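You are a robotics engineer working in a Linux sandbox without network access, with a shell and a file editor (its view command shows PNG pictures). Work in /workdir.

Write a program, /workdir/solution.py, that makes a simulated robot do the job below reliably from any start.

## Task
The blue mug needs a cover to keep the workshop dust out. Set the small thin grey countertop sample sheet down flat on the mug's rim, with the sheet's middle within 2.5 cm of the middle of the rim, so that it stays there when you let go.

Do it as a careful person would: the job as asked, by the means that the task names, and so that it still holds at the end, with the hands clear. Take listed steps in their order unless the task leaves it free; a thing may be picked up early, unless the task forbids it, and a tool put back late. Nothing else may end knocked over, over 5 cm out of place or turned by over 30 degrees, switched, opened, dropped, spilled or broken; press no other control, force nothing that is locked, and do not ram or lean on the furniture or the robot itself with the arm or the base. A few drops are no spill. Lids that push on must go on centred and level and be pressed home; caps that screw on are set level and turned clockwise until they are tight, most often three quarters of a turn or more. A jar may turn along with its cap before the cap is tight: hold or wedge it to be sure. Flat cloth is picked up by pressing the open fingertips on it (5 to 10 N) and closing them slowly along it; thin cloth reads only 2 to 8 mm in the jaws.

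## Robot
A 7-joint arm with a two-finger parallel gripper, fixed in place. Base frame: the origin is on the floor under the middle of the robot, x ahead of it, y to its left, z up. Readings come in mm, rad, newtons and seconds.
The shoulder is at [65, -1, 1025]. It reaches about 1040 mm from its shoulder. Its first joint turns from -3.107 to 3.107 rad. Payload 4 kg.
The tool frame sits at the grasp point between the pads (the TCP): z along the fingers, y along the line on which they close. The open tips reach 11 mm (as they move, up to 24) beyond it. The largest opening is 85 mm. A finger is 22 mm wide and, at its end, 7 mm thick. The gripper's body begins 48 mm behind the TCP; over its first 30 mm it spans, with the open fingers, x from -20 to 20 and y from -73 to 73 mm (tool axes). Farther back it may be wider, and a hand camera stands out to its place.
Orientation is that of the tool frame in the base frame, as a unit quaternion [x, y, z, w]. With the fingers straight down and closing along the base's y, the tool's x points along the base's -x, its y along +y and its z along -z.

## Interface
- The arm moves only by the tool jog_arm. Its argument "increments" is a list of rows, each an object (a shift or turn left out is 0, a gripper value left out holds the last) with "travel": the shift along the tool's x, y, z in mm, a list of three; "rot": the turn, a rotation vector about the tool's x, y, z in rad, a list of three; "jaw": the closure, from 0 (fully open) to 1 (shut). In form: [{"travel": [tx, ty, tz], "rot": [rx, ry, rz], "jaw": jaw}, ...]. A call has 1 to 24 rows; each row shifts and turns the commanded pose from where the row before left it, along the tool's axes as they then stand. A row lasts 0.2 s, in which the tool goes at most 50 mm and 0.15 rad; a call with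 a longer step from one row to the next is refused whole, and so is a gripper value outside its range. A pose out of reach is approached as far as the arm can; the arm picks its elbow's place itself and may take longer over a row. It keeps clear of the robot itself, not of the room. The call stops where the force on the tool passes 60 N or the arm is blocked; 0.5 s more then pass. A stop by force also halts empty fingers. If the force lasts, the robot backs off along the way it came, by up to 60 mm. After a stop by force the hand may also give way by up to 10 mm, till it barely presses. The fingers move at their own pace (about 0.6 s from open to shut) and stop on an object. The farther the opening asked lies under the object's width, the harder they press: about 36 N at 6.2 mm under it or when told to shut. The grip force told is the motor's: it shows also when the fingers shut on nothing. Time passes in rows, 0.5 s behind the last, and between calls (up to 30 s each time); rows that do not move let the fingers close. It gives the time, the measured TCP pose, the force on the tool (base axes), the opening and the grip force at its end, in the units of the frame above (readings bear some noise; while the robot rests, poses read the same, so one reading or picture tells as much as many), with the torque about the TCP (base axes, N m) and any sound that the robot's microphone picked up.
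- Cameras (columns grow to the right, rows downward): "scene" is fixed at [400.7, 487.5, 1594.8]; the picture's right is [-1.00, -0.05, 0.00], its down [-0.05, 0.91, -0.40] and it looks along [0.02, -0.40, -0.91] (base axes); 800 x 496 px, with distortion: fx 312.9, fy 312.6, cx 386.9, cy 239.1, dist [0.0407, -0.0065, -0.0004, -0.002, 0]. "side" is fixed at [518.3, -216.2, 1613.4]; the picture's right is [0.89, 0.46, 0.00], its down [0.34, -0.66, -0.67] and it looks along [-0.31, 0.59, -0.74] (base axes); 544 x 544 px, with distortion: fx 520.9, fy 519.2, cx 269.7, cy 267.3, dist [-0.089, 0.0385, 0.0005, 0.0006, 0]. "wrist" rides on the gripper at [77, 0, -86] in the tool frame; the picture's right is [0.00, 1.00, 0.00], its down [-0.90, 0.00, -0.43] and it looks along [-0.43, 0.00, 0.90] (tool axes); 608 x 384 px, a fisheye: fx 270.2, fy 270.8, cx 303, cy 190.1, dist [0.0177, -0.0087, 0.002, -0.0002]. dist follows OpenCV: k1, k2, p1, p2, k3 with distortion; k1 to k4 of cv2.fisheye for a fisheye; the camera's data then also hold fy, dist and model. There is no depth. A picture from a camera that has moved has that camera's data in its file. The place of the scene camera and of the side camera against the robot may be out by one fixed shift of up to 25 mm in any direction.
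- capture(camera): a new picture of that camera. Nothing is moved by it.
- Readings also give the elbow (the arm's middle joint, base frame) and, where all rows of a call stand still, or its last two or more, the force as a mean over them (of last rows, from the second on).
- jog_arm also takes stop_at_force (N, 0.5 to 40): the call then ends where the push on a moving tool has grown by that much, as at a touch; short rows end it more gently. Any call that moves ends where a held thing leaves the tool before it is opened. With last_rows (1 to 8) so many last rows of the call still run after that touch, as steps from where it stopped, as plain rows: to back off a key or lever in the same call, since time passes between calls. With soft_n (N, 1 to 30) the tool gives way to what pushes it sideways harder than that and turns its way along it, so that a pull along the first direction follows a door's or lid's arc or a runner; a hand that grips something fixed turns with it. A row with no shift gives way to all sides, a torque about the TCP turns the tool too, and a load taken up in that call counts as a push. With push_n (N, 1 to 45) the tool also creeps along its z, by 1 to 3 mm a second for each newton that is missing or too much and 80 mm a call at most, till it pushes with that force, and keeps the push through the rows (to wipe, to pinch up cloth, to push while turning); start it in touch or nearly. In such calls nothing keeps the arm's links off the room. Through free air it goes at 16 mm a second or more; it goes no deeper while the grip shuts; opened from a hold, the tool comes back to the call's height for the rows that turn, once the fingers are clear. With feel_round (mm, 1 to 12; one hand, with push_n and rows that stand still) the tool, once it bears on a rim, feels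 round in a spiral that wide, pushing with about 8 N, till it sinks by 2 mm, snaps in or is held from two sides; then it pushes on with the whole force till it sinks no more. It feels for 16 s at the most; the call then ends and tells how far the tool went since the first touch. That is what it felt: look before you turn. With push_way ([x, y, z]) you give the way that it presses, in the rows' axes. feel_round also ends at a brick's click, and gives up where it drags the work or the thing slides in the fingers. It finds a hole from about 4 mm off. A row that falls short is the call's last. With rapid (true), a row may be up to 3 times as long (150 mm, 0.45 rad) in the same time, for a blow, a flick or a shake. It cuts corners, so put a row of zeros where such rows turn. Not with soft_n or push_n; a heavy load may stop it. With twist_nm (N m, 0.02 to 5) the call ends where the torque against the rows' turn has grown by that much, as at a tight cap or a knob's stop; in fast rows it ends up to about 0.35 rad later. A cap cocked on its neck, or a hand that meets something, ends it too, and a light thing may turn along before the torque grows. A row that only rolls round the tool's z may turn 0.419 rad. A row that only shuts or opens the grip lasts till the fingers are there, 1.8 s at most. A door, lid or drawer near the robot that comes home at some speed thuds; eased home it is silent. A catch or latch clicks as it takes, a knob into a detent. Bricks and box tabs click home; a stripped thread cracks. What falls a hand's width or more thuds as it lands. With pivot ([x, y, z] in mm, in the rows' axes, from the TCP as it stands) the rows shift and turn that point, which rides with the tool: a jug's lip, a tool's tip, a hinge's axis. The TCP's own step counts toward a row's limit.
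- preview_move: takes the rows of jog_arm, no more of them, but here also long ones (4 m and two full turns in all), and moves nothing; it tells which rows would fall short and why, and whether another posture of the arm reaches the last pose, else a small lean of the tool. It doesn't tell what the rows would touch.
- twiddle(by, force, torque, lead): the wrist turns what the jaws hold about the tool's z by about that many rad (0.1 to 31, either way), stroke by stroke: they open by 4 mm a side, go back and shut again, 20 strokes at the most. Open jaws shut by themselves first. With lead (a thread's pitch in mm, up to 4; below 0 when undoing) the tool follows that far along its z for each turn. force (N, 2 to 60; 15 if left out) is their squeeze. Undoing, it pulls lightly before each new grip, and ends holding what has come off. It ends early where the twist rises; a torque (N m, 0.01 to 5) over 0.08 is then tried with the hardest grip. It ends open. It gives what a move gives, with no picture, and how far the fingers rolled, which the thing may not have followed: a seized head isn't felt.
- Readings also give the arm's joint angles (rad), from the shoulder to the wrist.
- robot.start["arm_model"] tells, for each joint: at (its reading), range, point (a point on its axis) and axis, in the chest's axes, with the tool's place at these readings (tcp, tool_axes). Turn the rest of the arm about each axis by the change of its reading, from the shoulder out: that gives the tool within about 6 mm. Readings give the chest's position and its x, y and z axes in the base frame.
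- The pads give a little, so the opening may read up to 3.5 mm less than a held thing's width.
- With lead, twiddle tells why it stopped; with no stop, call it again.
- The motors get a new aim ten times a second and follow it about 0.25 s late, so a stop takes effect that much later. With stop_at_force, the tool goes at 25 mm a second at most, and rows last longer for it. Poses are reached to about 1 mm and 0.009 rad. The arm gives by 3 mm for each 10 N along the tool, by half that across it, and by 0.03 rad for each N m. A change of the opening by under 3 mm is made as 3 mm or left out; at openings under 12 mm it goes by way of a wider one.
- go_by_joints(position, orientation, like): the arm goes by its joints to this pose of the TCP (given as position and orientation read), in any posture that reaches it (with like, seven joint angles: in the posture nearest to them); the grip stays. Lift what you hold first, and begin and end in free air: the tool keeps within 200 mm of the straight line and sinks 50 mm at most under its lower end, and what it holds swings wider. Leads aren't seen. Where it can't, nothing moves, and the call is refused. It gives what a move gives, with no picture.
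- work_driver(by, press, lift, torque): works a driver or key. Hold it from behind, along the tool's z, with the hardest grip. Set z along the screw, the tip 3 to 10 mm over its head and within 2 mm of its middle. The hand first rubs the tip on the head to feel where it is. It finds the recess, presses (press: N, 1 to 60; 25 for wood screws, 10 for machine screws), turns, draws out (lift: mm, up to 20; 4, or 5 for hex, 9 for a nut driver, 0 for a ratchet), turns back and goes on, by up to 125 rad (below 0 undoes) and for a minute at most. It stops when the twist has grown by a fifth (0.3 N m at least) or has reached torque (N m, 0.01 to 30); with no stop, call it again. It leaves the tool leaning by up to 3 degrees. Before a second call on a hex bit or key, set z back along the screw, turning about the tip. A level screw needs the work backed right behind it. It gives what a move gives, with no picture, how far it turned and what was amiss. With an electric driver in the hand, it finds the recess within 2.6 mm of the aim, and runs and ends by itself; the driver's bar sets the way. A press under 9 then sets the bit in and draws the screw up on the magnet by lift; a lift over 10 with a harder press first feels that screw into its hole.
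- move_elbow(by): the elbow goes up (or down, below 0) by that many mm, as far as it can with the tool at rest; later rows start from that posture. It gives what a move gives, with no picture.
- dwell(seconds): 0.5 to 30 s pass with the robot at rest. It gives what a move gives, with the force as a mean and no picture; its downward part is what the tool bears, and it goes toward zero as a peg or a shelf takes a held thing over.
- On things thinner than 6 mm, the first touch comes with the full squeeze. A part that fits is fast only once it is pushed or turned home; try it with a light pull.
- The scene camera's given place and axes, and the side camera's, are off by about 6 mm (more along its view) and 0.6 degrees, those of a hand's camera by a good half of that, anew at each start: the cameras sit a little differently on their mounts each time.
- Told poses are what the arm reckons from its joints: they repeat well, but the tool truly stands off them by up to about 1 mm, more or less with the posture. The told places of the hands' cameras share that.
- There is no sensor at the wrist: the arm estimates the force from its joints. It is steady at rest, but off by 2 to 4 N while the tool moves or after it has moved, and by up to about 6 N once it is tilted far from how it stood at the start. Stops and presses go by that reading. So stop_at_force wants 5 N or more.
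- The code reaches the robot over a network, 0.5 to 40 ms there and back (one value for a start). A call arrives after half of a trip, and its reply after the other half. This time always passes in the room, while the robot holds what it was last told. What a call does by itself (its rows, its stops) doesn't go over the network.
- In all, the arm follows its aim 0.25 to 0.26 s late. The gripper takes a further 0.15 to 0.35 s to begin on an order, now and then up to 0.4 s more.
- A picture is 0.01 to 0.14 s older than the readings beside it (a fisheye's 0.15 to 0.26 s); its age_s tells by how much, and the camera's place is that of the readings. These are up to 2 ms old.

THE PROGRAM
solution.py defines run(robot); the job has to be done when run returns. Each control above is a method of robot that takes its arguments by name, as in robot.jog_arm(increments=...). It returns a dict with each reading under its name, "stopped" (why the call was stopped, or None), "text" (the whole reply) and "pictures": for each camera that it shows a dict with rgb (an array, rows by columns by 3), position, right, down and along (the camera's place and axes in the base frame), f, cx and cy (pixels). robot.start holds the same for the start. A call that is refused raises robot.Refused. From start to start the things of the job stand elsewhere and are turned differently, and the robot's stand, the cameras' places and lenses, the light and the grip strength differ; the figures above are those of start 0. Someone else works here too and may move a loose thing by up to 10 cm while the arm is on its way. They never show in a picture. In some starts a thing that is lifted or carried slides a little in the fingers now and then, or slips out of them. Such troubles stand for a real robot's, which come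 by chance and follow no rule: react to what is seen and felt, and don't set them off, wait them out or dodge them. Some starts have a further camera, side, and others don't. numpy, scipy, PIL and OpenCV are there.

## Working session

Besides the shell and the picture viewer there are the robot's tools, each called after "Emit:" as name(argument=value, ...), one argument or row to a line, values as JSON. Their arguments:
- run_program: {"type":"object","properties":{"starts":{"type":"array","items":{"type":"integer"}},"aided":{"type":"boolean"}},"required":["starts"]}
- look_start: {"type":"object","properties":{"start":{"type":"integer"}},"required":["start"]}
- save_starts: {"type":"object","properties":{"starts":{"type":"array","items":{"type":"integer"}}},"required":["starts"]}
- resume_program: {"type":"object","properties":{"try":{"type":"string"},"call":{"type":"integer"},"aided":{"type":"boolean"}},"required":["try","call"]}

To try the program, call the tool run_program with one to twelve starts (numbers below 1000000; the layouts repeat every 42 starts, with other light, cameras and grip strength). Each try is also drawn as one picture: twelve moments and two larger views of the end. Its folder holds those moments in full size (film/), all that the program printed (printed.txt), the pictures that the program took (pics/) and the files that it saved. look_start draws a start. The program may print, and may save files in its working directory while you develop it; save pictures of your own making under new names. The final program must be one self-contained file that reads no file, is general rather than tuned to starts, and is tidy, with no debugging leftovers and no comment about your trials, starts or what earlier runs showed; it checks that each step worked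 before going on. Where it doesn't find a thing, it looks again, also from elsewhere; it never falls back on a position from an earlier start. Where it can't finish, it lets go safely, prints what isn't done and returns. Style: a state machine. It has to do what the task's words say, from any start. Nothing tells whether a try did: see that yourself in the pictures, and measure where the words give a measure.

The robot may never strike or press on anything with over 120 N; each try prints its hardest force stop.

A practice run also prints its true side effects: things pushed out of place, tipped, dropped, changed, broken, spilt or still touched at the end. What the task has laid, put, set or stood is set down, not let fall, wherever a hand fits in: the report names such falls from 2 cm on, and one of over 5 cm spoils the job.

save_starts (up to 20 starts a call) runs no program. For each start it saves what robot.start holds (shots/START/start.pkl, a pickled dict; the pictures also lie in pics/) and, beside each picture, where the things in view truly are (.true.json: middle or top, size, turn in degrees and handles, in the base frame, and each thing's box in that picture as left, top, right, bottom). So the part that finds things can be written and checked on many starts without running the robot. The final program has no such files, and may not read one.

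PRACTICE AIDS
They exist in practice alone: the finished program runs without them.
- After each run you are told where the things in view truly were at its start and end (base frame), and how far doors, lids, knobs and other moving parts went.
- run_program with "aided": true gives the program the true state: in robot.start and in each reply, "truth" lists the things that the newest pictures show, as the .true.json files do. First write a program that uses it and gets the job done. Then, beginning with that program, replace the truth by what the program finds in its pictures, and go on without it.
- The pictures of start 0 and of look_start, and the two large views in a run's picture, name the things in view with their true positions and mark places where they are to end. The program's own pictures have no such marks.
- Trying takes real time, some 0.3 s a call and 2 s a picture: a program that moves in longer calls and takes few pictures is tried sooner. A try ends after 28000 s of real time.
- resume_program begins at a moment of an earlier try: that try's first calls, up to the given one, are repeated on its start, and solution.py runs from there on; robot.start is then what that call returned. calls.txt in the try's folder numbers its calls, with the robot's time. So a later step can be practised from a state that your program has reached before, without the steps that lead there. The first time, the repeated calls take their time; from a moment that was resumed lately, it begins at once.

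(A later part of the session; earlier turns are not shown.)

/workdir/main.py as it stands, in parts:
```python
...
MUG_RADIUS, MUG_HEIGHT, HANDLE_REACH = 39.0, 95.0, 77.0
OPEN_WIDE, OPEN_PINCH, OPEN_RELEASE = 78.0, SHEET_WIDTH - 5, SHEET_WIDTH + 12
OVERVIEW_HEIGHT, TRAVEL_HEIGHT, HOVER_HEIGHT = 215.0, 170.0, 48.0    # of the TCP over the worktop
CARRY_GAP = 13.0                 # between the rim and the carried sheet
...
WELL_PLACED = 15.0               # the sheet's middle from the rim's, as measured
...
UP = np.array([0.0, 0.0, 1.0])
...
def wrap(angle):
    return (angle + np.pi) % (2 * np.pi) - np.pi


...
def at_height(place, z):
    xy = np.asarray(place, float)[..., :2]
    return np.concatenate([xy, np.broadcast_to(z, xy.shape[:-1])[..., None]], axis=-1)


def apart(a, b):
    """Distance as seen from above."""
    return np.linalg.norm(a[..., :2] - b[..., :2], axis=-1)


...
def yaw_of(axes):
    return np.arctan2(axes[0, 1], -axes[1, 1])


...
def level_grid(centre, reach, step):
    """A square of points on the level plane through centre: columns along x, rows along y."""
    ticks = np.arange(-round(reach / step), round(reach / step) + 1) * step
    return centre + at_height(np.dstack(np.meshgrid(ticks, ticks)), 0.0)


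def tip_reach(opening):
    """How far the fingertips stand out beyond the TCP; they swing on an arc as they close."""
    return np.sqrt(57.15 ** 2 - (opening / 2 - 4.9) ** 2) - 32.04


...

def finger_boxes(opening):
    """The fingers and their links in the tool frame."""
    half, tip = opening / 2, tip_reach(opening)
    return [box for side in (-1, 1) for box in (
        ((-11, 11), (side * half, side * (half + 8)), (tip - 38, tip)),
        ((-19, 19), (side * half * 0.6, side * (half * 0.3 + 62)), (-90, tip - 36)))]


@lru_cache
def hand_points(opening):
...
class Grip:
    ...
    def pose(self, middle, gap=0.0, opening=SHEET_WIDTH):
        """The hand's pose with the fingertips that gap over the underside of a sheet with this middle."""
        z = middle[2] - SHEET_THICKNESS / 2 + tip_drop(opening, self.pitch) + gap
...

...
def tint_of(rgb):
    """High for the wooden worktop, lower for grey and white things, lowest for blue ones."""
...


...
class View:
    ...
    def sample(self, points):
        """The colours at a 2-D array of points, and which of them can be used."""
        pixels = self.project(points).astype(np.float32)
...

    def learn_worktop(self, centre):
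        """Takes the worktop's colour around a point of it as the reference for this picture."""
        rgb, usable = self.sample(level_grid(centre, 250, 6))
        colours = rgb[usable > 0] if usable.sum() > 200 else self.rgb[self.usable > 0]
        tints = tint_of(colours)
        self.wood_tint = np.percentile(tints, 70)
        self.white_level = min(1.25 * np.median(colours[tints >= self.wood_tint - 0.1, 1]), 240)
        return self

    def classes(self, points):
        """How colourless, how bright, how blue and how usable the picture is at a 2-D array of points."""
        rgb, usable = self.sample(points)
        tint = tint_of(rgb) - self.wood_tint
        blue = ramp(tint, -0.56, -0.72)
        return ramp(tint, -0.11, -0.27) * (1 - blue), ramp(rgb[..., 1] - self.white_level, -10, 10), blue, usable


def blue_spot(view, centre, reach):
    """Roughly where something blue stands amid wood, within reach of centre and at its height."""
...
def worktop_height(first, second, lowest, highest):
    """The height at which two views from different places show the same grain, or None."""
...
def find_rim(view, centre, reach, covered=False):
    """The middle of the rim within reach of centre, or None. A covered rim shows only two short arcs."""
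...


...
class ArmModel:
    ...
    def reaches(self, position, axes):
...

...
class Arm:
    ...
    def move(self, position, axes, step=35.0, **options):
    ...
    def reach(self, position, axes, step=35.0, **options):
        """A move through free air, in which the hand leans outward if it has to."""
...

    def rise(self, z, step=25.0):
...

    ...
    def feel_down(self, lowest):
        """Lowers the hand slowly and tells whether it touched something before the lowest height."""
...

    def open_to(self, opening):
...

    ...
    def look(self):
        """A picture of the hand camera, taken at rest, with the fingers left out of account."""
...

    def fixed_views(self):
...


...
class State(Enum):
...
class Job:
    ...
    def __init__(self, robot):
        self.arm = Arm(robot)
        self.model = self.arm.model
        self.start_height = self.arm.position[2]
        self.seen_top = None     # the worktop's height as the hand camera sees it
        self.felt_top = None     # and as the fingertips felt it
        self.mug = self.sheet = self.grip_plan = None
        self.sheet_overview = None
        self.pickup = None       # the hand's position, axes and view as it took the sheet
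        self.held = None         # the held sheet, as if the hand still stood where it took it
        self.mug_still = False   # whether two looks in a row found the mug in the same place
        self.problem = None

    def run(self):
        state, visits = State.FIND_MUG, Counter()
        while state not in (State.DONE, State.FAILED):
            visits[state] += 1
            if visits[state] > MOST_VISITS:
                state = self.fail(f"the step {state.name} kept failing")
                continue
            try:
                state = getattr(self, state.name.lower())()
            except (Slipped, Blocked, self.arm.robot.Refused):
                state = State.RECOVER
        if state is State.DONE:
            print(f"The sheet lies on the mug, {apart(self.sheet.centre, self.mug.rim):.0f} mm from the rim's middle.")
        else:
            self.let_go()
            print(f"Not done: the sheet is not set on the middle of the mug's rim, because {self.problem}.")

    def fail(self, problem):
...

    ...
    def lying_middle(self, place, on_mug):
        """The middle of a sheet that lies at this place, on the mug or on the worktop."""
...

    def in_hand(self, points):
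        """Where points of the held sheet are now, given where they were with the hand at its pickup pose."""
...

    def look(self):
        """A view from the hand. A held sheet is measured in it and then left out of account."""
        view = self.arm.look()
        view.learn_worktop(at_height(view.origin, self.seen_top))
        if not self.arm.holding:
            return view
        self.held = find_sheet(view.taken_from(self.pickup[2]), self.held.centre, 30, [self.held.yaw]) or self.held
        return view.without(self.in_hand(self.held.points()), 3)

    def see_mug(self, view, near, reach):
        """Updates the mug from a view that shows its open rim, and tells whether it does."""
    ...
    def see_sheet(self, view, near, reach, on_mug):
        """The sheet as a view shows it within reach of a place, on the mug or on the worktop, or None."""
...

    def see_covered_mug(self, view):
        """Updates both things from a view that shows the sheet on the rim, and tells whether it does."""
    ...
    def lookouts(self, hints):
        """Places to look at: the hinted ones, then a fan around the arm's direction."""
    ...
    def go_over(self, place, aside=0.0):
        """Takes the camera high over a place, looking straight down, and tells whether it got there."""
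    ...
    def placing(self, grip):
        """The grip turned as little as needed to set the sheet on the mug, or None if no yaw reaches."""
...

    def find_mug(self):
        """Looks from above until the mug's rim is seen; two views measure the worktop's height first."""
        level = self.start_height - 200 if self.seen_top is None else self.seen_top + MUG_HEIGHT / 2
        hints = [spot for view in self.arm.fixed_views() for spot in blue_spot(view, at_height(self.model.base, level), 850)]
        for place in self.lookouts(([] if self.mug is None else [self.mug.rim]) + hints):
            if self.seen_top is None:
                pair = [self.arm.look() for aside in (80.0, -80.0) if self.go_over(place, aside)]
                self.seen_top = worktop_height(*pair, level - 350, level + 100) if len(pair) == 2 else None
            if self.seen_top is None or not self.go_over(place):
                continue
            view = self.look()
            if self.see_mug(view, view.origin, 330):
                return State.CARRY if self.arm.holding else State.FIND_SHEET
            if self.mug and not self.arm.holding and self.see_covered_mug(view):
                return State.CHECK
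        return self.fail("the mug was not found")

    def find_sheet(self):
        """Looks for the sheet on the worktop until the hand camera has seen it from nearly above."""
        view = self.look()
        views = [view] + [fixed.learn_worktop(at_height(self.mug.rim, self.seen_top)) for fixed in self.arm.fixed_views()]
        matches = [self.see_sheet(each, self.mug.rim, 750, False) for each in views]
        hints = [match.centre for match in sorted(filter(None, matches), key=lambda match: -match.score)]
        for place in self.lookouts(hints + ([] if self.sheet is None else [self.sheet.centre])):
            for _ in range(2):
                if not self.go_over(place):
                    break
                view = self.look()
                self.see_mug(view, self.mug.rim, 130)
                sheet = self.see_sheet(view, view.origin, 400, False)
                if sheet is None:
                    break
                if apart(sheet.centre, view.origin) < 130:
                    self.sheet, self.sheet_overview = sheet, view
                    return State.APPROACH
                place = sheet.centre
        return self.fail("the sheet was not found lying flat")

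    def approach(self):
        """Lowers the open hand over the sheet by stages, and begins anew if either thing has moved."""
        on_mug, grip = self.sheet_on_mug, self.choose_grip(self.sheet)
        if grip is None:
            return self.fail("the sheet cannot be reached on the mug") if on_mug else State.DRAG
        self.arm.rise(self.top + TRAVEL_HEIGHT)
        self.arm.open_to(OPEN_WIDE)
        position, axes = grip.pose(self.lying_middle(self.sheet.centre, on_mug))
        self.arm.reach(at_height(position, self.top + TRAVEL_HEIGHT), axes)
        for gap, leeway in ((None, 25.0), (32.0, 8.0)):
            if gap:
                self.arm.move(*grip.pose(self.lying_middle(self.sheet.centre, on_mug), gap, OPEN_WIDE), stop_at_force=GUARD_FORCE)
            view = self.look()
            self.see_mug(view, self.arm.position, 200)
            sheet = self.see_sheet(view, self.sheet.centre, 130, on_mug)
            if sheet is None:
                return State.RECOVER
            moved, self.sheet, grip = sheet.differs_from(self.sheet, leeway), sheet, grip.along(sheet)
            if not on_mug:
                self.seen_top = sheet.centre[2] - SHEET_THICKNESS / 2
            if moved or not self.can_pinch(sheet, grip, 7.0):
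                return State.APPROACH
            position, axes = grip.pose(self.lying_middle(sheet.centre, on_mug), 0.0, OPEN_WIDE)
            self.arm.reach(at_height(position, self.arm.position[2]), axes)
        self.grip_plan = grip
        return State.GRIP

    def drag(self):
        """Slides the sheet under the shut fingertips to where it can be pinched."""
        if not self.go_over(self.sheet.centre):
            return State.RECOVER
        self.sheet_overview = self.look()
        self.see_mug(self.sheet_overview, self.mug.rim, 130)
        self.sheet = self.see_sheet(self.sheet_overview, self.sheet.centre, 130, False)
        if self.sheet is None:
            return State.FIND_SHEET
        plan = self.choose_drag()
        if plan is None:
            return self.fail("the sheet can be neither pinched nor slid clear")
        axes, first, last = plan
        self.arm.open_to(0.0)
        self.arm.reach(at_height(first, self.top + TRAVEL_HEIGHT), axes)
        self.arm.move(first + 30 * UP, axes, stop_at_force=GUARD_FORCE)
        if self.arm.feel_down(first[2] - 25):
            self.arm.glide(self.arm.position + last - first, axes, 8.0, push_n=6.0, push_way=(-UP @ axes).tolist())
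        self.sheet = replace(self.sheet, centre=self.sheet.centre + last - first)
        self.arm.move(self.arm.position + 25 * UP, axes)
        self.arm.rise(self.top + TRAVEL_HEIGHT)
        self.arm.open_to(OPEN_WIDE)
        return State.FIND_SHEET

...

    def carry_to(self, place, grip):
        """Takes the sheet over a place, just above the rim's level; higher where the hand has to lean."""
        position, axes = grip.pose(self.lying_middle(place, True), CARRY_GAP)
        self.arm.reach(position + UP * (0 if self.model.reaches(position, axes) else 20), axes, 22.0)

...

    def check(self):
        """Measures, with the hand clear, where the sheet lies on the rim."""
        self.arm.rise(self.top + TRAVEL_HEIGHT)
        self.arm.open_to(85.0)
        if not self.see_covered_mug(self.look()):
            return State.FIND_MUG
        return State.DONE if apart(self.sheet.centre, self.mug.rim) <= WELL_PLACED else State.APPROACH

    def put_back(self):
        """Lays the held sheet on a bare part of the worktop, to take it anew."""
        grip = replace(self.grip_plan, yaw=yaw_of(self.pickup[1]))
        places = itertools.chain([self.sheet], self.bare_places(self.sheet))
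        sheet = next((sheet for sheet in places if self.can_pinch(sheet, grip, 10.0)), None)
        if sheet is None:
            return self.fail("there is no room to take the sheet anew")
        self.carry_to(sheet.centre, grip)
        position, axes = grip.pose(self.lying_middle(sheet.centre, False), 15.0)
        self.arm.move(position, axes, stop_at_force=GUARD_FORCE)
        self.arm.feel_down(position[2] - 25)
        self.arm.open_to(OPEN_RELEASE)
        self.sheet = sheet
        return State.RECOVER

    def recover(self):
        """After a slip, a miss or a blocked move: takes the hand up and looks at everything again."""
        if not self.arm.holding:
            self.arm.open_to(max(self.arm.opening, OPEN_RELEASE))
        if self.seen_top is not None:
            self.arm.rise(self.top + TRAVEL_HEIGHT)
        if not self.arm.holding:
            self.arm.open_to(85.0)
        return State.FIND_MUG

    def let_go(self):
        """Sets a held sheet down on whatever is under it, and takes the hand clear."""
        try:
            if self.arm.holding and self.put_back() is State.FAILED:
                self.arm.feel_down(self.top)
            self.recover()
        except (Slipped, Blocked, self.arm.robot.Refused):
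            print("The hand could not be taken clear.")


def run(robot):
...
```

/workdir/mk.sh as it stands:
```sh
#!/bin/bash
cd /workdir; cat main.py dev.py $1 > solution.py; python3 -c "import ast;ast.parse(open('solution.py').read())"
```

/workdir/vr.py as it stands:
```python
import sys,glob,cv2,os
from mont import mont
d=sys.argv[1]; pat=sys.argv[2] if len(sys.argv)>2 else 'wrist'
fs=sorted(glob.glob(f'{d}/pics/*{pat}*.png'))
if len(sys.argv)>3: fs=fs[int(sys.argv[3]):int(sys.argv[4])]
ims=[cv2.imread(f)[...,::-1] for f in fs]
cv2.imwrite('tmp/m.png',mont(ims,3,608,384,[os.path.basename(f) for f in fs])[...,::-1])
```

```bash
cd /workdir; python3 vr.py runs/012_start5 _ 3 15
```

```text
(no output)
```

View /workdir/tmp/m.png

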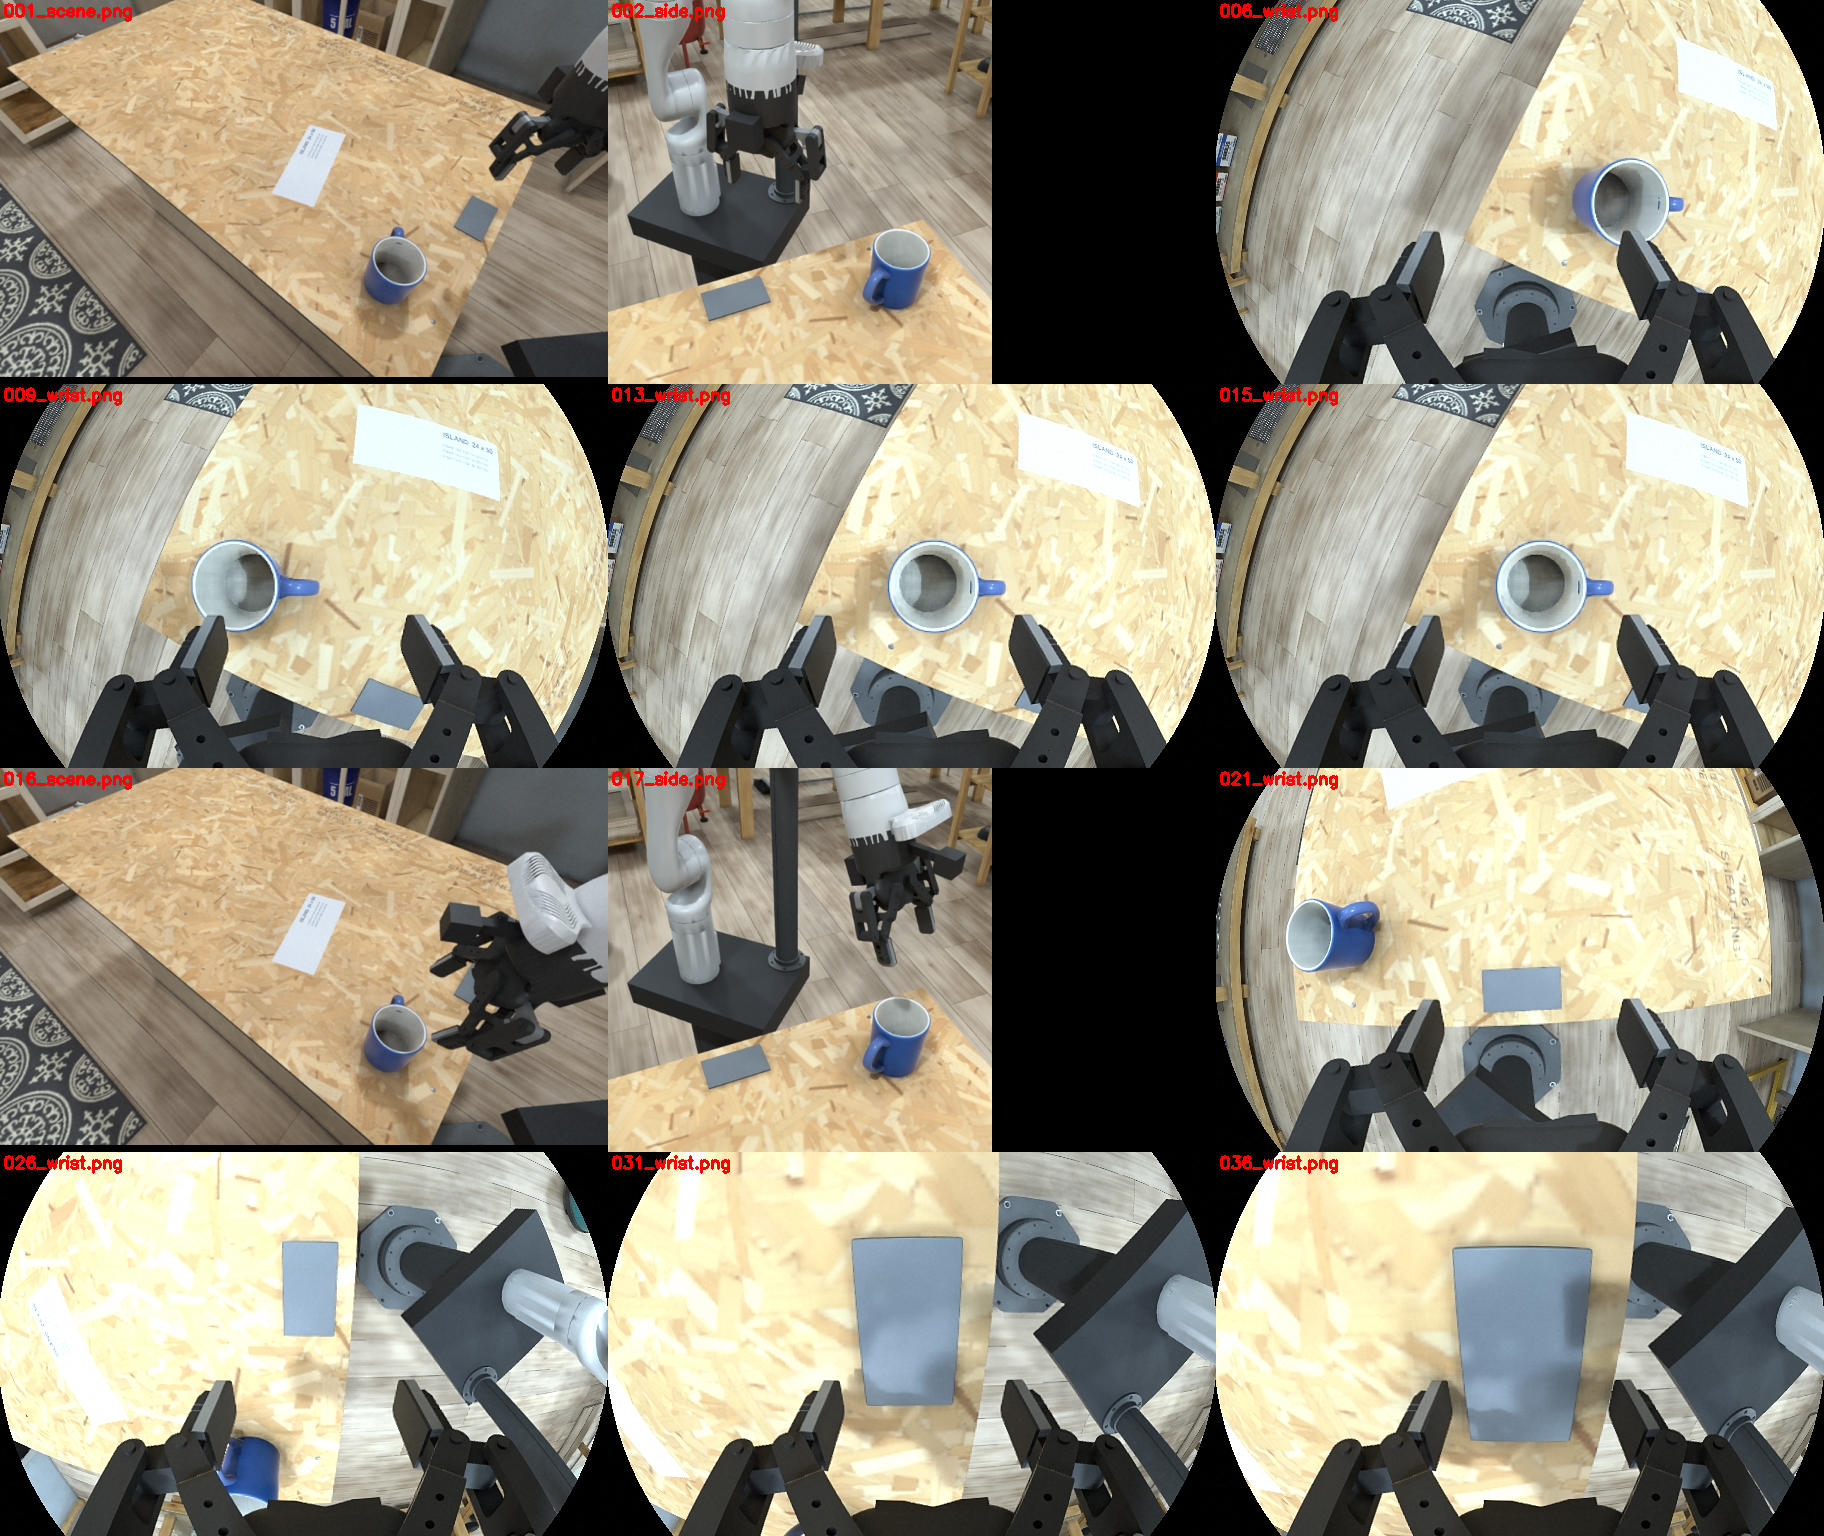

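```bash
cd /workdir; python3 vr.py runs/012_start5 wrist 10 22
```

```text
(no output)
```

View /workdir/tmp/m.png

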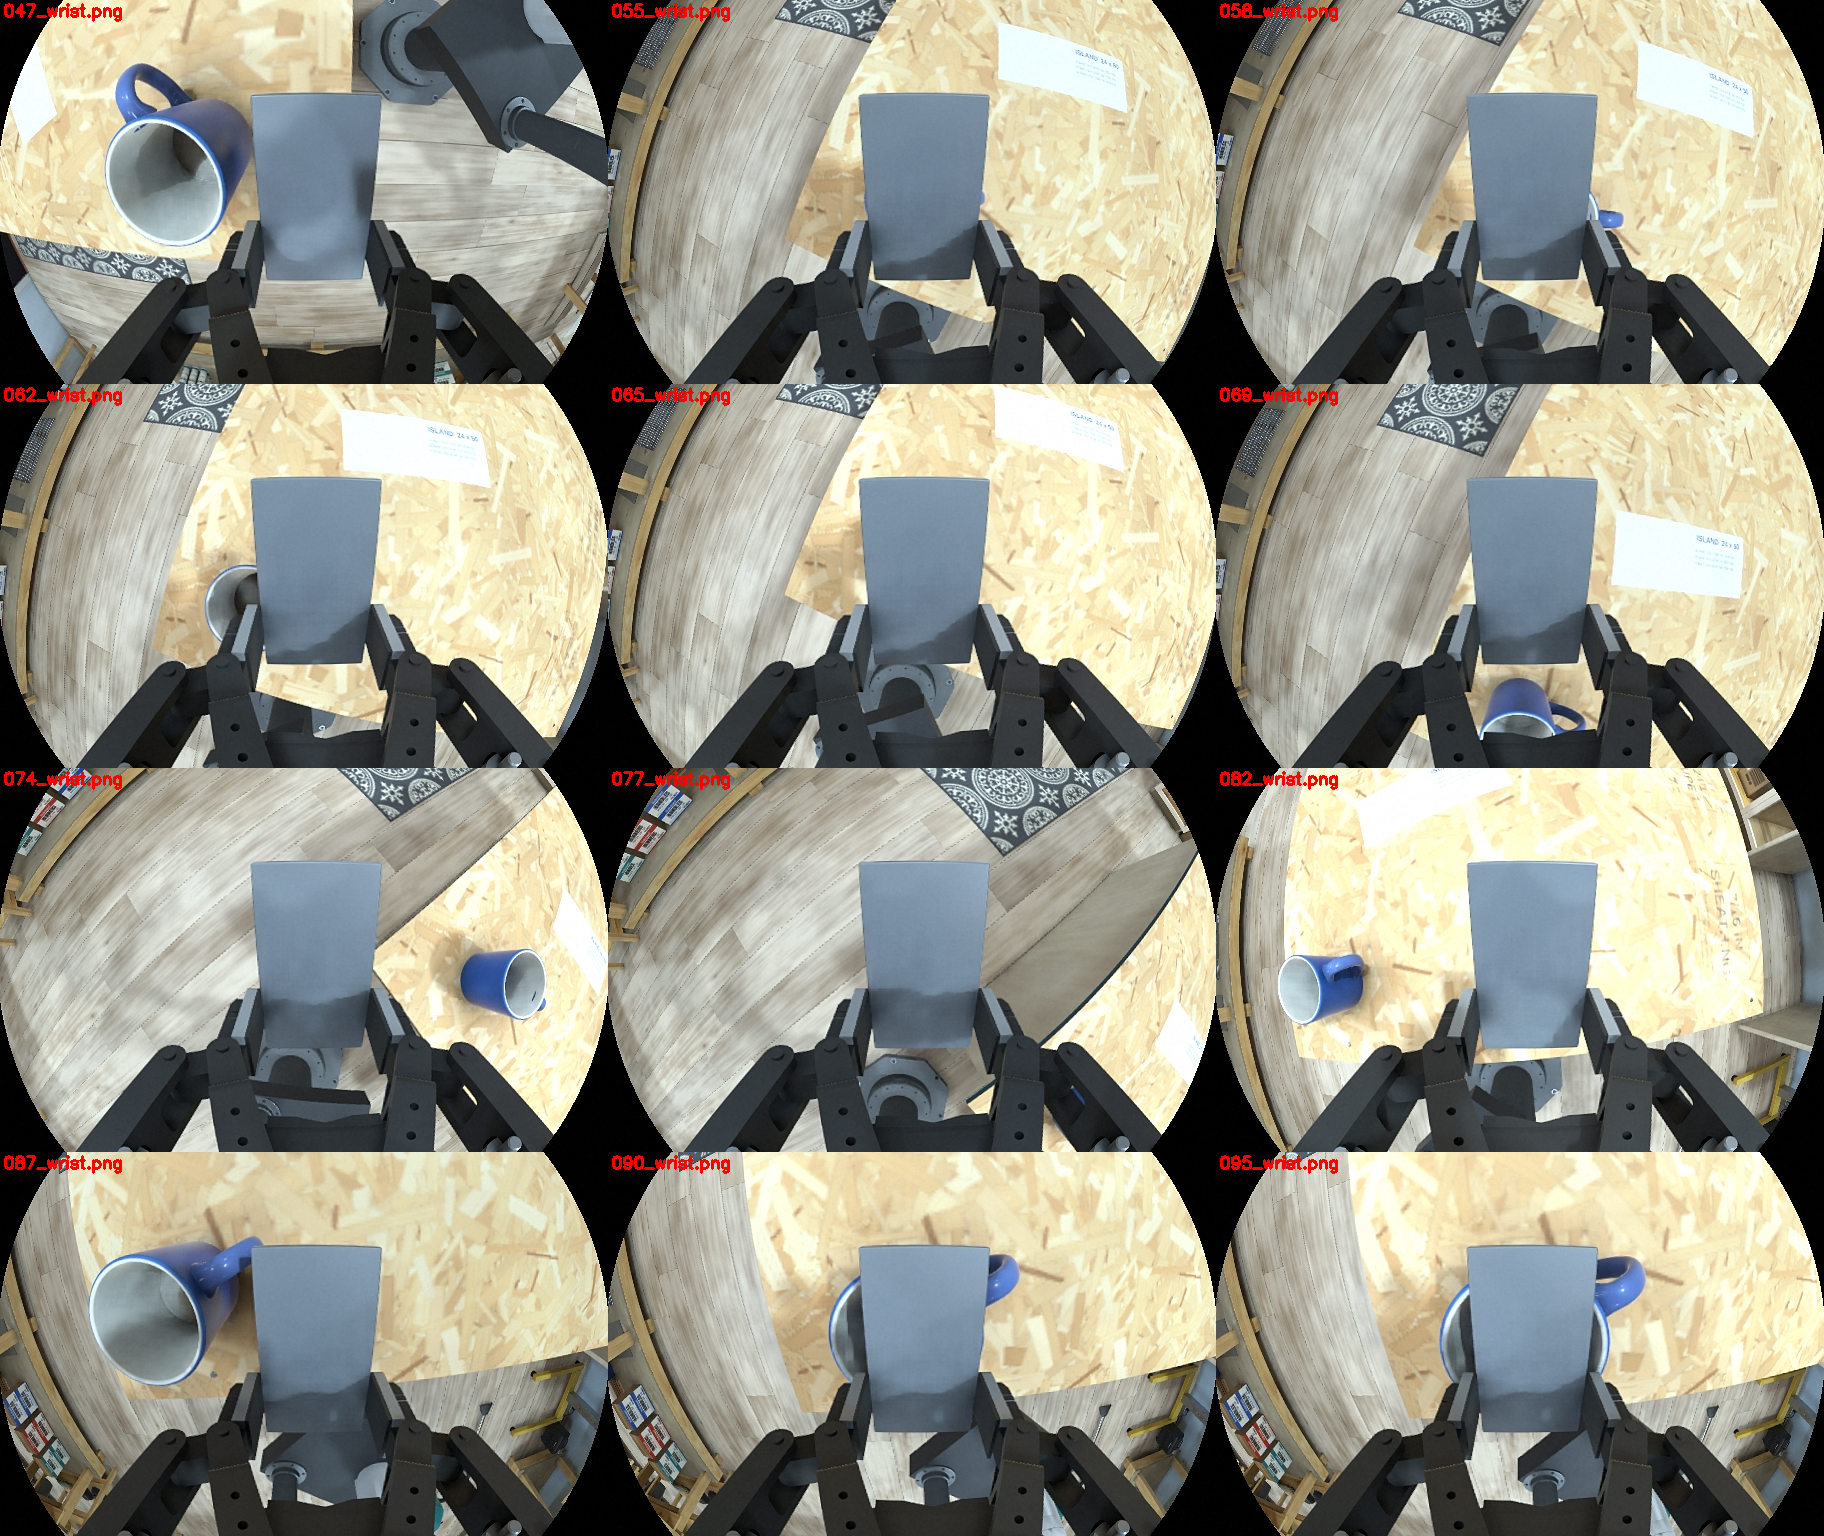

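```bash
cd /workdir; python3 - <<'E'
s=open('main.py').read()
def rep(a,b,n=1):
    global s
    assert s.count(a)>=1,a
    s=s.replace(a,b)
def between(a,b,new):
    global s
    i=s.index(a); j=s.index(b,i); s=s[:i]+new+s[j:]
between("def finger_boxes","@lru_cache",'''def gripper_boxes(opening):
    """The palm, the fingers and their links in the tool frame."""
    half, tip = opening / 2, tip_reach(opening)
    return [((-25, 25), (-40, 40), (-90, -48))] + [box for side in (-1, 1) for box in (
        ((-11, 11), (side * half, side * (half + 8)), (tip - 38, tip)),
        ((-19, 19), (side * half * 0.6, side * (half * 0.3 + 62)), (-90, tip - 36)))]


''')
rep("finger_boxes(","gripper_boxes(")
between("    def learn_worktop","    def classes",'''    def learn_worktop(self, centre, least_tint=-np.inf):
        """Takes the worktop's colour around a point of it as the reference for this picture."""
        rgb, usable = self.sample(level_grid(centre, 250, 6))
        colours = rgb[usable > 0] if usable.sum() > 200 else self.rgb[self.usable > 0]
        tints = tint_of(colours)
        warm = np.percentile(tints, 90)
        self.wood_tint = max(warm - 0.05, least_tint)
        self.white_level = min(1.3 * np.median(colours[tints >= warm - 0.1, 1]), 240)
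        return self

''')
between("        self.mug = self.sheet = self.grip_plan","    def run(self)",'''        self.wood_tint = -np.inf    # the worktop's tint in the hand camera's overviews
        self.mug = self.sheet = self.grip_plan = None
        self.views = []          # those of the last search for the mug
        self.sheet_overview = None
        self.pickup = None       # the hand's position, axes and view as it took the sheet
        self.held = None         # the held sheet, as if the hand still stood where it took it
        self.doubted_rim = None  # where the sheet bore on something, but no rim showed beside it
        self.problem = None

''')
rep("view.learn_worktop(at_height(view.origin, self.seen_top))","view.learn_worktop(at_height(view.origin, self.seen_top), self.wood_tint - 0.04)")
between("    def find_mug(self)","    def approach(self)",'''    def find_mug(self):
        """Looks from above until the mug's rim is seen; two views measure the worktop's height first."""
        level = self.start_height - 200 if self.seen_top is None else self.seen_top + MUG_HEIGHT / 2
        fixed = self.arm.fixed_views()
        hints = [spot for view in fixed for spot in blue_spot(view, at_height(self.model.base, level), 850)]
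        for place in self.lookouts(([] if self.mug is None else [self.mug.rim]) + hints):
            if self.seen_top is None:
                pair = [self.arm.look() for aside in (80.0, -80.0) if self.go_over(place, aside)]
                self.seen_top = worktop_height(*pair, level - 350, level + 100) if len(pair) == 2 else None
            if self.seen_top is None or not self.go_over(place):
                continue
            view = self.look()
            if self.pickup and self.see_covered_mug(view):
                return State.CHECK
            if self.see_mug(view, view.origin, 330):
                self.wood_tint = max(self.wood_tint, view.wood_tint)
                self.views = [view] + [each.learn_worktop(at_height(self.mug.rim, self.seen_top)) for each in fixed]
                return State.FIND_SHEET
        return self.fail("the mug was not found")

    def find_sheet(self):
        """Looks for the sheet on the worktop until the hand camera has seen it from nearly above."""
        matches = [self.see_sheet(view, self.mug.rim, 750, False) for view in self.views]
        hints = [match.centre for match in sorted(filter(None, matches), key=lambda match: -match.score)]
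        for place in self.lookouts(hints + ([] if self.sheet is None else [self.sheet.centre])):
            for _ in range(2):
                if not self.go_over(place):
                    break
                view = self.look()
                self.see_mug(view, self.mug.rim, 130)
                sheet = self.see_sheet(view, view.origin, 400, False)
                if sheet is None:
                    break
                if apart(sheet.centre, view.origin) < 130:
                    self.sheet, self.sheet_overview = sheet, view
                    self.wood_tint = max(self.wood_tint, view.wood_tint)
                    return State.APPROACH
                place = sheet.centre
        return self.fail("the sheet was not found lying flat")

''')
rep("""        self.arm.open_to(OPEN_WIDE)
        return State.FIND_SHEET
""","""        return State.RECOVER
""")
rep("""        if self.sheet is None:
            return State.FIND_SHEET
""","""        if self.sheet is None:
            return State.RECOVER
""")
rep("        self.mug_still = False\n        return State.CARRY\n","        return State.CARRY\n")
between("    def carry_to(self","    def check(self)",'''    def carry_to(self, place, yaw, gap=CARRY_GAP):
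        """Takes the sheet over a place, that gap above the rim's level; higher where the hand has to lean."""
        position, axes = replace(self.grip_plan, yaw=yaw).pose(self.lying_middle(place, True), gap)
        self.arm.reach(position + UP * (0 if self.model.reaches(position, axes) else 20), axes, 22.0)

    def carry(self):
        """Brings the sheet beside the mug, where the whole rim is in view, and measures the rim afresh.
        The sheet stays between the places of the two things, and so over the worktop."""
        if self.in_hand(self.held.centre)[2] < self.mug.rim[2] + CARRY_GAP / 2:
            self.carry_to(self.in_hand(self.held.centre), yaw_of(self.arm.axes))
        rim, back = self.mug.rim, at_height(self.sheet.centre - self.mug.rim, 0.0)
        distance, azimuth = max(np.linalg.norm(back), 1.0), self.model.azimuth(rim)
        across = azimuth + wrap(2 * (np.arctan2(back[1], back[0]) + np.pi / 2 - azimuth)) / 2
        along = azimuth + wrap(2 * (across + np.pi / 2 - azimuth)) / 2
        for aside, yaw, gap in ((85, across, CARRY_GAP), (150, across, 50), (85, along, 50), (0, along, 50), (0, across, 50)):
            self.carry_to(rim + back * min(aside / distance, 1.0), yaw, gap)
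            if self.see_mug(self.look(), rim, 150):
                return State.SET_DOWN if apart(rim, self.mug.rim) < 30 else State.CARRY
        return State.PUT_BACK

    def set_down(self):
        """Lowers the sheet onto the rim and lets go once it bears there, with the rim seen on both sides."""
        grip = self.placing(replace(self.grip_plan, yaw=yaw_of(self.arm.axes)))
        if grip is None:
            return State.PUT_BACK
        self.carry_to(self.mug.rim, grip.yaw)
        rim = find_rim(self.look(), self.mug.rim, 110, covered=True)
        doubted = self.doubted_rim is not None and apart(self.doubted_rim, self.mug.rim) < 5
        if rim is not None and apart(rim, self.mug.rim) > WELL_PLACED and not doubted:
            self.doubted_rim = self.mug.rim
            return State.CARRY
        position, axes = grip.pose(self.lying_middle(self.mug.rim, True))
        miss = at_height(self.mug.rim - self.in_hand(self.held.centre), 0.0)
        self.arm.move(self.arm.position + miss - 4 * UP, axes, 8.0)
        bears = self.arm.feel_down(position[2] - 7)
        rim = find_rim(self.look(), self.mug.rim, 110, covered=True)
        if not bears or not (doubted or rim is not None and apart(rim, self.in_hand(self.held.centre)) < WELL_PLACED):
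            self.doubted_rim = self.mug.rim
            return State.CARRY
        self.arm.open_to(OPEN_RELEASE)
        self.arm.move(self.arm.position + 12 * UP, self.arm.axes, 6.0)
        return State.CHECK

''')
rep("        self.carry_to(sheet.centre, grip)\n","        self.carry_to(sheet.centre, grip.yaw)\n")
between("    def recover(self)","    def let_go(self)",'''    def recover(self):
        """After a slip, a miss or a blocked move: takes the hand up, to look at everything again."""
        if self.arm.holding:
            self.arm.rise(self.top + MUG_HEIGHT + 50)
            return State.CARRY
        if self.arm.opening > OPEN_PINCH - 3:
            self.arm.open_to(max(self.arm.opening, OPEN_RELEASE))
        if self.seen_top is not None:
            self.arm.rise(self.top + TRAVEL_HEIGHT)
        self.arm.open_to(85.0)
        return State.FIND_MUG

''')
open('main.py','w').write(s)
E
./mk.sh
cat > lg.sh <<'E'
#!/bin/bash
# brief log summary
for d in "$@"; do echo "== $d: $(grep STATE $d/log.txt | awk '{printf "%s ",$2}')"; grep -E "CHANGE|EXC|REFUSED|Traceback|Error|FINAL|END|left the tool" $d/log.txt | cut -c1-210; done
E
chmod +x lg.sh
```

```text
(no output)
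```

Emit:
run_program(
  starts=[0,2,3,6,7,10,12,14,28,32,39,5],
  aided=true,
)

```text
start 0: the program ran to its end; ended at 67 s after 50 calls; force stops 0; side effects: none; picture: runs/013_start0/film.png
truly, at the start (base frame, mm): countertop sample middle [486.0, 111.0, 891.0], turned -45.0 degrees; mug middle [256.0, 522.0, 936.0], turned 129.0 degrees
truly, at the end (base frame, mm): countertop sample middle [267.0, 507.0, 986.0], turned 28.0 degrees; mug middle [256.0, 522.0, 936.0], turned 129.0 degrees; cut list middle [537.0, 577.0, 889.0], its own corners [[413.0, 589.0, 889.0], [616.0, 481.0, 889.0], [661.0, 565.0, 889.0], [458.0, 673.0, 889.0]], 100% lying open
The sheet lies on the mug, 1 mm from the rim's middle.

start 2: the program ran to its end; ended at 65 s after 47 calls; force stops 0; side effects: none; picture: runs/013_start2/film.png
truly, at the start (base frame, mm): countertop sample middle [192.0, 372.0, 891.0], turned -45.0 degrees; mug middle [286.0, 427.0, 936.0], turned 95.0 degrees; cut list middle [466.0, 577.0, 889.0], its own corners [[343.0, 589.0, 889.0], [546.0, 481.0, 889.0], [590.0, 565.0, 889.0], [387.0, 673.0, 889.0]], 100% lying open
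truly, at the end (base frame, mm): countertop sample middle [284.0, 407.0, 986.0], turned 112.0 degrees; mug middle [286.0, 427.0, 936.0], turned 95.0 degrees; cut list middle [466.0, 577.0, 889.0], its own corners [[343.0, 589.0, 889.0], [546.0, 481.0, 889.0], [590.0, 565.0, 889.0], [387.0, 673.0, 889.0]], 100% lying open
The sheet lies on the mug, 5 mm from the rim's middle.

start 3: the program ran to its end; ended at 80 s after 57 calls; force stops 0; side effects: none; picture: runs/013_start3/film.png
truly, at the start (base frame, mm): countertop sample middle [470.0, 393.0, 891.0], turned -45.0 degrees; mug middle [282.0, 635.0, 936.0], turned 46.0 degrees
truly, at the end (base frame, mm): countertop sample middle [271.0, 622.0, 986.0], turned -136.0 degrees; mug middle [282.0, 635.0, 936.0], turned 46.0 degrees; cut list middle [502.0, 613.0, 889.0], its own corners [[378.0, 625.0, 889.0], [581.0, 517.0, 889.0], [626.0, 601.0, 889.0], [423.0, 708.0, 889.0]], 100% lying open
truly, parts that move: island near top drawer slides from 0 (shut) to 420 (open) mm: 0 at the start, 0 to 0 on the way, 0 at the end; island near middle drawer slides from 0 (shut) to 420 (open) mm: 0 at the start, 0 to 0 on the way, 0 at the end
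The sheet lies on the mug, 1 mm from the rim's middle.

start 6: the program ran to its end; ended at 149 s after 102 calls; force stops 0; side effects: none; picture: runs/013_start6/film.png
truly, at the start (base frame, mm): countertop sample middle [620.0, 371.0, 891.0], turned -45.0 degrees; mug middle [527.0, 316.0, 936.0], turned 49.0 degrees; cut list middle [466.0, 648.0, 889.0], its own corners [[343.0, 660.0, 889.0], [546.0, 552.0, 889.0], [590.0, 636.0, 889.0], [387.0, 744.0, 889.0]], 100% lying open
truly, at the end (base frame, mm): countertop sample middle [517.0, 303.0, 986.0], turned -30.0 degrees; mug middle [527.0, 316.0, 936.0], turned 49.0 degrees; cut list middle [466.0, 648.0, 889.0], its own corners [[343.0, 660.0, 889.0], [546.0, 552.0, 889.0], [590.0, 636.0, 889.0], [387.0, 744.0, 889.0]], 100% lying open
truly, parts that move: island near middle drawer slides from 0 (shut) to 420 (open) mm: 0 at the start, 0 to 0 on the way, 0 at the end
The sheet lies on the mug, 1 mm from the rim's middle.

start 7: the program ran to its end; ended at 72 s after 58 calls; force stops 0; side effects: none; picture: runs/013_start7/film.png
truly, at the start (base frame, mm): countertop sample middle [752.0, 153.0, 891.0], turned -45.0 degrees; mug middle [327.0, 447.0, 936.0], turned 123.0 degrees
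truly, at the end (base frame, mm): countertop sample middle [341.0, 432.0, 986.0], turned 56.0 degrees; mug middle [327.0, 447.0, 936.0], turned 123.0 degrees; cut list middle [573.0, 612.0, 889.0], its own corners [[449.0, 624.0, 889.0], [652.0, 516.0, 889.0], [697.0, 600.0, 889.0], [494.0, 708.0, 889.0]], 100% lying open
The sheet lies on the mug, 3 mm from the rim's middle.

start 10: the program ran to its end; ended at 64 s after 47 calls; force stops 0; side effects: none; picture: runs/013_start10/film.png
truly, at the start (base frame, mm): countertop sample middle [539.0, 399.0, 891.0], turned -45.0 degrees; mug middle [489.0, 272.0, 936.0], turned 111.0 degrees
truly, at the end (base frame, mm): countertop sample middle [496.0, 256.0, 986.0], turned -17.0 degrees; mug middle [489.0, 272.0, 936.0], turned 111.0 degrees; cut list middle [537.0, 648.0, 889.0], its own corners [[413.0, 660.0, 889.0], [616.0, 552.0, 889.0], [661.0, 636.0, 889.0], [458.0, 744.0, 889.0]], 100% lying open
The sheet lies on the mug, 1 mm from the rim's middle.

start 12: the program ran to its end; ended at 100 s after 71 calls; force stops 0; side effects: none; picture: runs/013_start12/film.png
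truly, at the start (base frame, mm): countertop sample middle [438.0, 429.0, 891.0], turned -45.0 degrees; mug middle [323.0, 387.0, 936.0], turned -179.0 degrees
truly, at the end (base frame, mm): countertop sample middle [347.0, 391.0, 986.0], turned -75.0 degrees; mug middle [323.0, 387.0, 936.0], turned -180.0 degrees; cut list middle [466.0, 648.0, 889.0], its own corners [[343.0, 660.0, 889.0], [546.0, 552.0, 889.0], [590.0, 636.0, 889.0], [387.0, 744.0, 889.0]], 100% lying open
The sheet lies on the mug, 5 mm from the rim's middle.

start 14: the program ran to its end; ended at 144 s after 96 calls; force stops 0; side effects: none; picture: runs/013_start14/film.png
truly, at the start (base frame, mm): countertop sample middle [459.0, 398.0, 891.0], turned -45.0 degrees; mug middle [446.0, 299.0, 936.0], turned 139.0 degrees
truly, at the end (base frame, mm): countertop sample middle [460.0, 290.0, 986.0], turned -59.0 degrees; mug middle [446.0, 299.0, 936.0], turned 139.0 degrees; cut list middle [502.0, 613.0, 889.0], its own corners [[378.0, 625.0, 889.0], [581.0, 517.0, 889.0], [626.0, 601.0, 889.0], [423.0, 708.0, 889.0]], 100% lying open
The sheet lies on the mug, 2 mm from the rim's middle.

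start 28: the program ran to its end; ended at 67 s after 48 calls; force stops 0; side effects: none; picture: runs/013_start28/film.png
truly, at the start (base frame, mm): countertop sample middle [479.0, 47.0, 891.0], turned -45.0 degrees; mug middle [554.0, 291.0, 936.0], turned -12.0 degrees
truly, at the end (base frame, mm): countertop sample middle [537.0, 293.0, 986.0], turned -13.0 degrees; mug middle [554.0, 291.0, 936.0], turned -12.0 degrees; cut list middle [466.0, 577.0, 889.0], its own corners [[343.0, 589.0, 889.0], [546.0, 481.0, 889.0], [590.0, 565.0, 889.0], [387.0, 673.0, 889.0]], 100% lying open
The sheet lies on the mug, 2 mm from the rim's middle.

start 32: the program ran to its end; ended at 84 s after 56 calls; force stops 0; side effects: none; picture: runs/013_start32/film.png
truly, at the start (base frame, mm): countertop sample middle [556.0, -3.0, 891.0], turned -45.0 degrees; mug middle [182.0, 502.0, 936.0], turned 54.0 degrees
truly, at the end (base frame, mm): countertop sample middle [173.0, 485.0, 986.0], turned 45.0 degrees; mug middle [182.0, 502.0, 936.0], turned 54.0 degrees; cut list middle [467.0, 577.0, 889.0], its own corners [[343.0, 589.0, 889.0], [546.0, 481.0, 889.0], [591.0, 565.0, 889.0], [387.0, 673.0, 889.0]], 100% lying open
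The sheet lies on the mug, 3 mm from the rim's middle.

start 39: the program ran to its end; ended at 66 s after 47 calls; force stops 0; side effects: none; picture: runs/013_start39/film.png
truly, at the start (base frame, mm): countertop sample middle [146.0, 385.0, 891.0], turned -45.0 degrees; mug middle [396.0, 391.0, 936.0], turned 40.0 degrees
truly, at the end (base frame, mm): countertop sample middle [382.0, 380.0, 986.0], turned -92.0 degrees; mug middle [396.0, 391.0, 936.0], turned 40.0 degrees; cut list middle [466.0, 577.0, 889.0], its own corners [[343.0, 589.0, 889.0], [546.0, 481.0, 889.0], [590.0, 565.0, 889.0], [387.0, 673.0, 889.0]], 100% lying open
The sheet lies on the mug, 1 mm from the rim's middle.

start 5: the program ran to its end; ended at 71 s after 55 calls; force stops 0; side effects: none; picture: runs/013_start5/film.png
truly, at the start (base frame, mm): countertop sample middle [356.0, 274.0, 891.0], turned -45.0 degrees; mug middle [264.0, 481.0, 936.0], turned -22.0 degrees; cut list middle [537.0, 577.0, 889.0], its own corners [[414.0, 589.0, 889.0], [617.0, 481.0, 889.0], [661.0, 565.0, 889.0], [458.0, 673.0, 889.0]], 100% lying open
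truly, at the end (base frame, mm): countertop sample middle [251.0, 485.0, 986.0], turned 36.0 degrees; mug middle [264.0, 481.0, 936.0], turned -22.0 degrees; cut list middle [537.0, 577.0, 889.0], its own corners [[414.0, 589.0, 889.0], [617.0, 481.0, 889.0], [661.0, 565.0, 889.0], [458.0, 673.0, 889.0]], 100% lying open
The sheet lies on the mug, 5 mm from the rim's middle.
```

```bash
cd /workdir; ./lg.sh runs/013_*; grep -h INHAND runs/013_*/log.txt | awk '{print $5,$6}' | sort | uniq -c
```

```text
== runs/013_start0: find_mug find_sheet approach grip carry set_down check 
FINAL [-1.0, -0.2, 986.0] tilt 0
END t 67.0 cpu 5.0
== runs/013_start10: find_mug find_sheet approach grip carry set_down check 
FINAL [0.2, 1.7, 986.0] tilt 0
END t 64.0 cpu 4.9
== runs/013_start12: find_mug find_sheet approach drag recover find_mug find_sheet approach grip carry set_down recover find_mug check 
   CHANGE cou [438.0, 429.0, 891.0] -45.0 -> [498.0, 428.0, 891.0] -45.0 tilt 0
   #60 jog_arm 11 {'stop_at_force': 5.0} t 90.8 p [348.1, 369.0, 1009.0] F [1.9, 1.2, -0.9] w 57.0 gf 0.1 j [0.77, 0.42, -0.2, 1.46, 0.08, 1.27, 0.84] STOP stopped in row 7: the held thing left the tool; th
   EXC Slipped ['set_down:840', 'feel_down:477', 'glide:438']
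   CHANGE cou [339.0, 387.0, 994.0] -76.0 -> [347.0, 391.0, 986.0] -75.0 tilt 0
FINAL [5.0, 4.0, 986.0] tilt 0
END t 99.9 cpu 7.9
== runs/013_start14: find_mug find_sheet approach drag recover find_mug find_sheet approach approach drag recover find_mug find_sheet approach grip carry set_down check 
   CHANGE cou [459.0, 398.0, 891.0] -45.0 -> [510.0, 427.0, 891.0] -45.0 tilt 0
   CHANGE cou [510.0, 427.0, 891.0] -45.0 -> [506.0, 352.0, 891.0] -47.0 tilt 0
   CHANGE cou [506.0, 352.0, 891.0] -47.0 -> [565.0, 353.0, 891.0] -47.0 tilt 0
FINAL [-0.3, 3.5, 986.0] tilt 0
END t 143.6 cpu 11.4
== runs/013_start2: find_mug find_sheet approach grip carry set_down check 
FINAL [-3.7, -1.1, 986.0] tilt 0
END t 65.4 cpu 5.1
== runs/013_start28: find_mug find_sheet approach grip carry set_down check 
FINAL [1.6, -2.0, 986.0] tilt 0
END t 67.2 cpu 4.5
== runs/013_start3: find_mug find_sheet approach approach grip carry set_down check 
   CHANGE cou [470.0, 393.0, 891.0] -45.0 -> [420.0, 466.0, 891.0] -45.0 tilt 0
FINAL [2.2, 0.7, 986.0] tilt 0
END t 80.1 cpu 5.3
== runs/013_start32: find_mug find_sheet approach approach grip carry set_down check 
   CHANGE cou [556.0, -3.0, 891.0] -45.0 -> [565.0, 84.0, 891.0] -46.0 tilt 0
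FINAL [2.2, -1.6, 986.0] tilt 0
END t 84.2 cpu 5.1
== runs/013_start39: find_mug find_sheet approach grip carry set_down check 
FINAL [0.6, 1.2, 986.0] tilt 0
END t 66.3 cpu 4.3
== runs/013_start5: find_mug find_sheet approach approach grip carry set_down check 
   CHANGE cou [356.0, 274.0, 891.0] -45.0 -> [418.0, 259.0, 891.0] -44.0 tilt 0
FINAL [4.6, -3.1, 986.0] tilt 0
END t 71.5 cpu 5.2
== runs/013_start6: find_mug find_sheet approach drag recover find_mug find_sheet approach approach drag recover find_mug find_sheet approach grip carry set_down check 
   CHANGE cou [620.0, 371.0, 891.0] -45.0 -> [591.0, 422.0, 891.0] -45.0 tilt 0
   CHANGE cou [591.0, 422.0, 891.0] -45.0 -> [635.0, 355.0, 891.0] -45.0 tilt 0
   CHANGE cou [635.0, 355.0, 891.0] -45.0 -> [591.0, 434.0, 891.0] -45.0 tilt 0
FINAL [2.5, 1.3, 986.0] tilt 0
END t 149.2 cpu 13.7
== runs/013_start7: find_mug find_sheet approach grip carry set_down check find_mug check 
FINAL [3.7, 0.9, 986.0] tilt 0
END t 71.7 cpu 5.2
     35 tilt 0
      2 tilt 1
      2 tilt 2
      4 tilt 3
      3 tilt 4
      1 tilt 9
```

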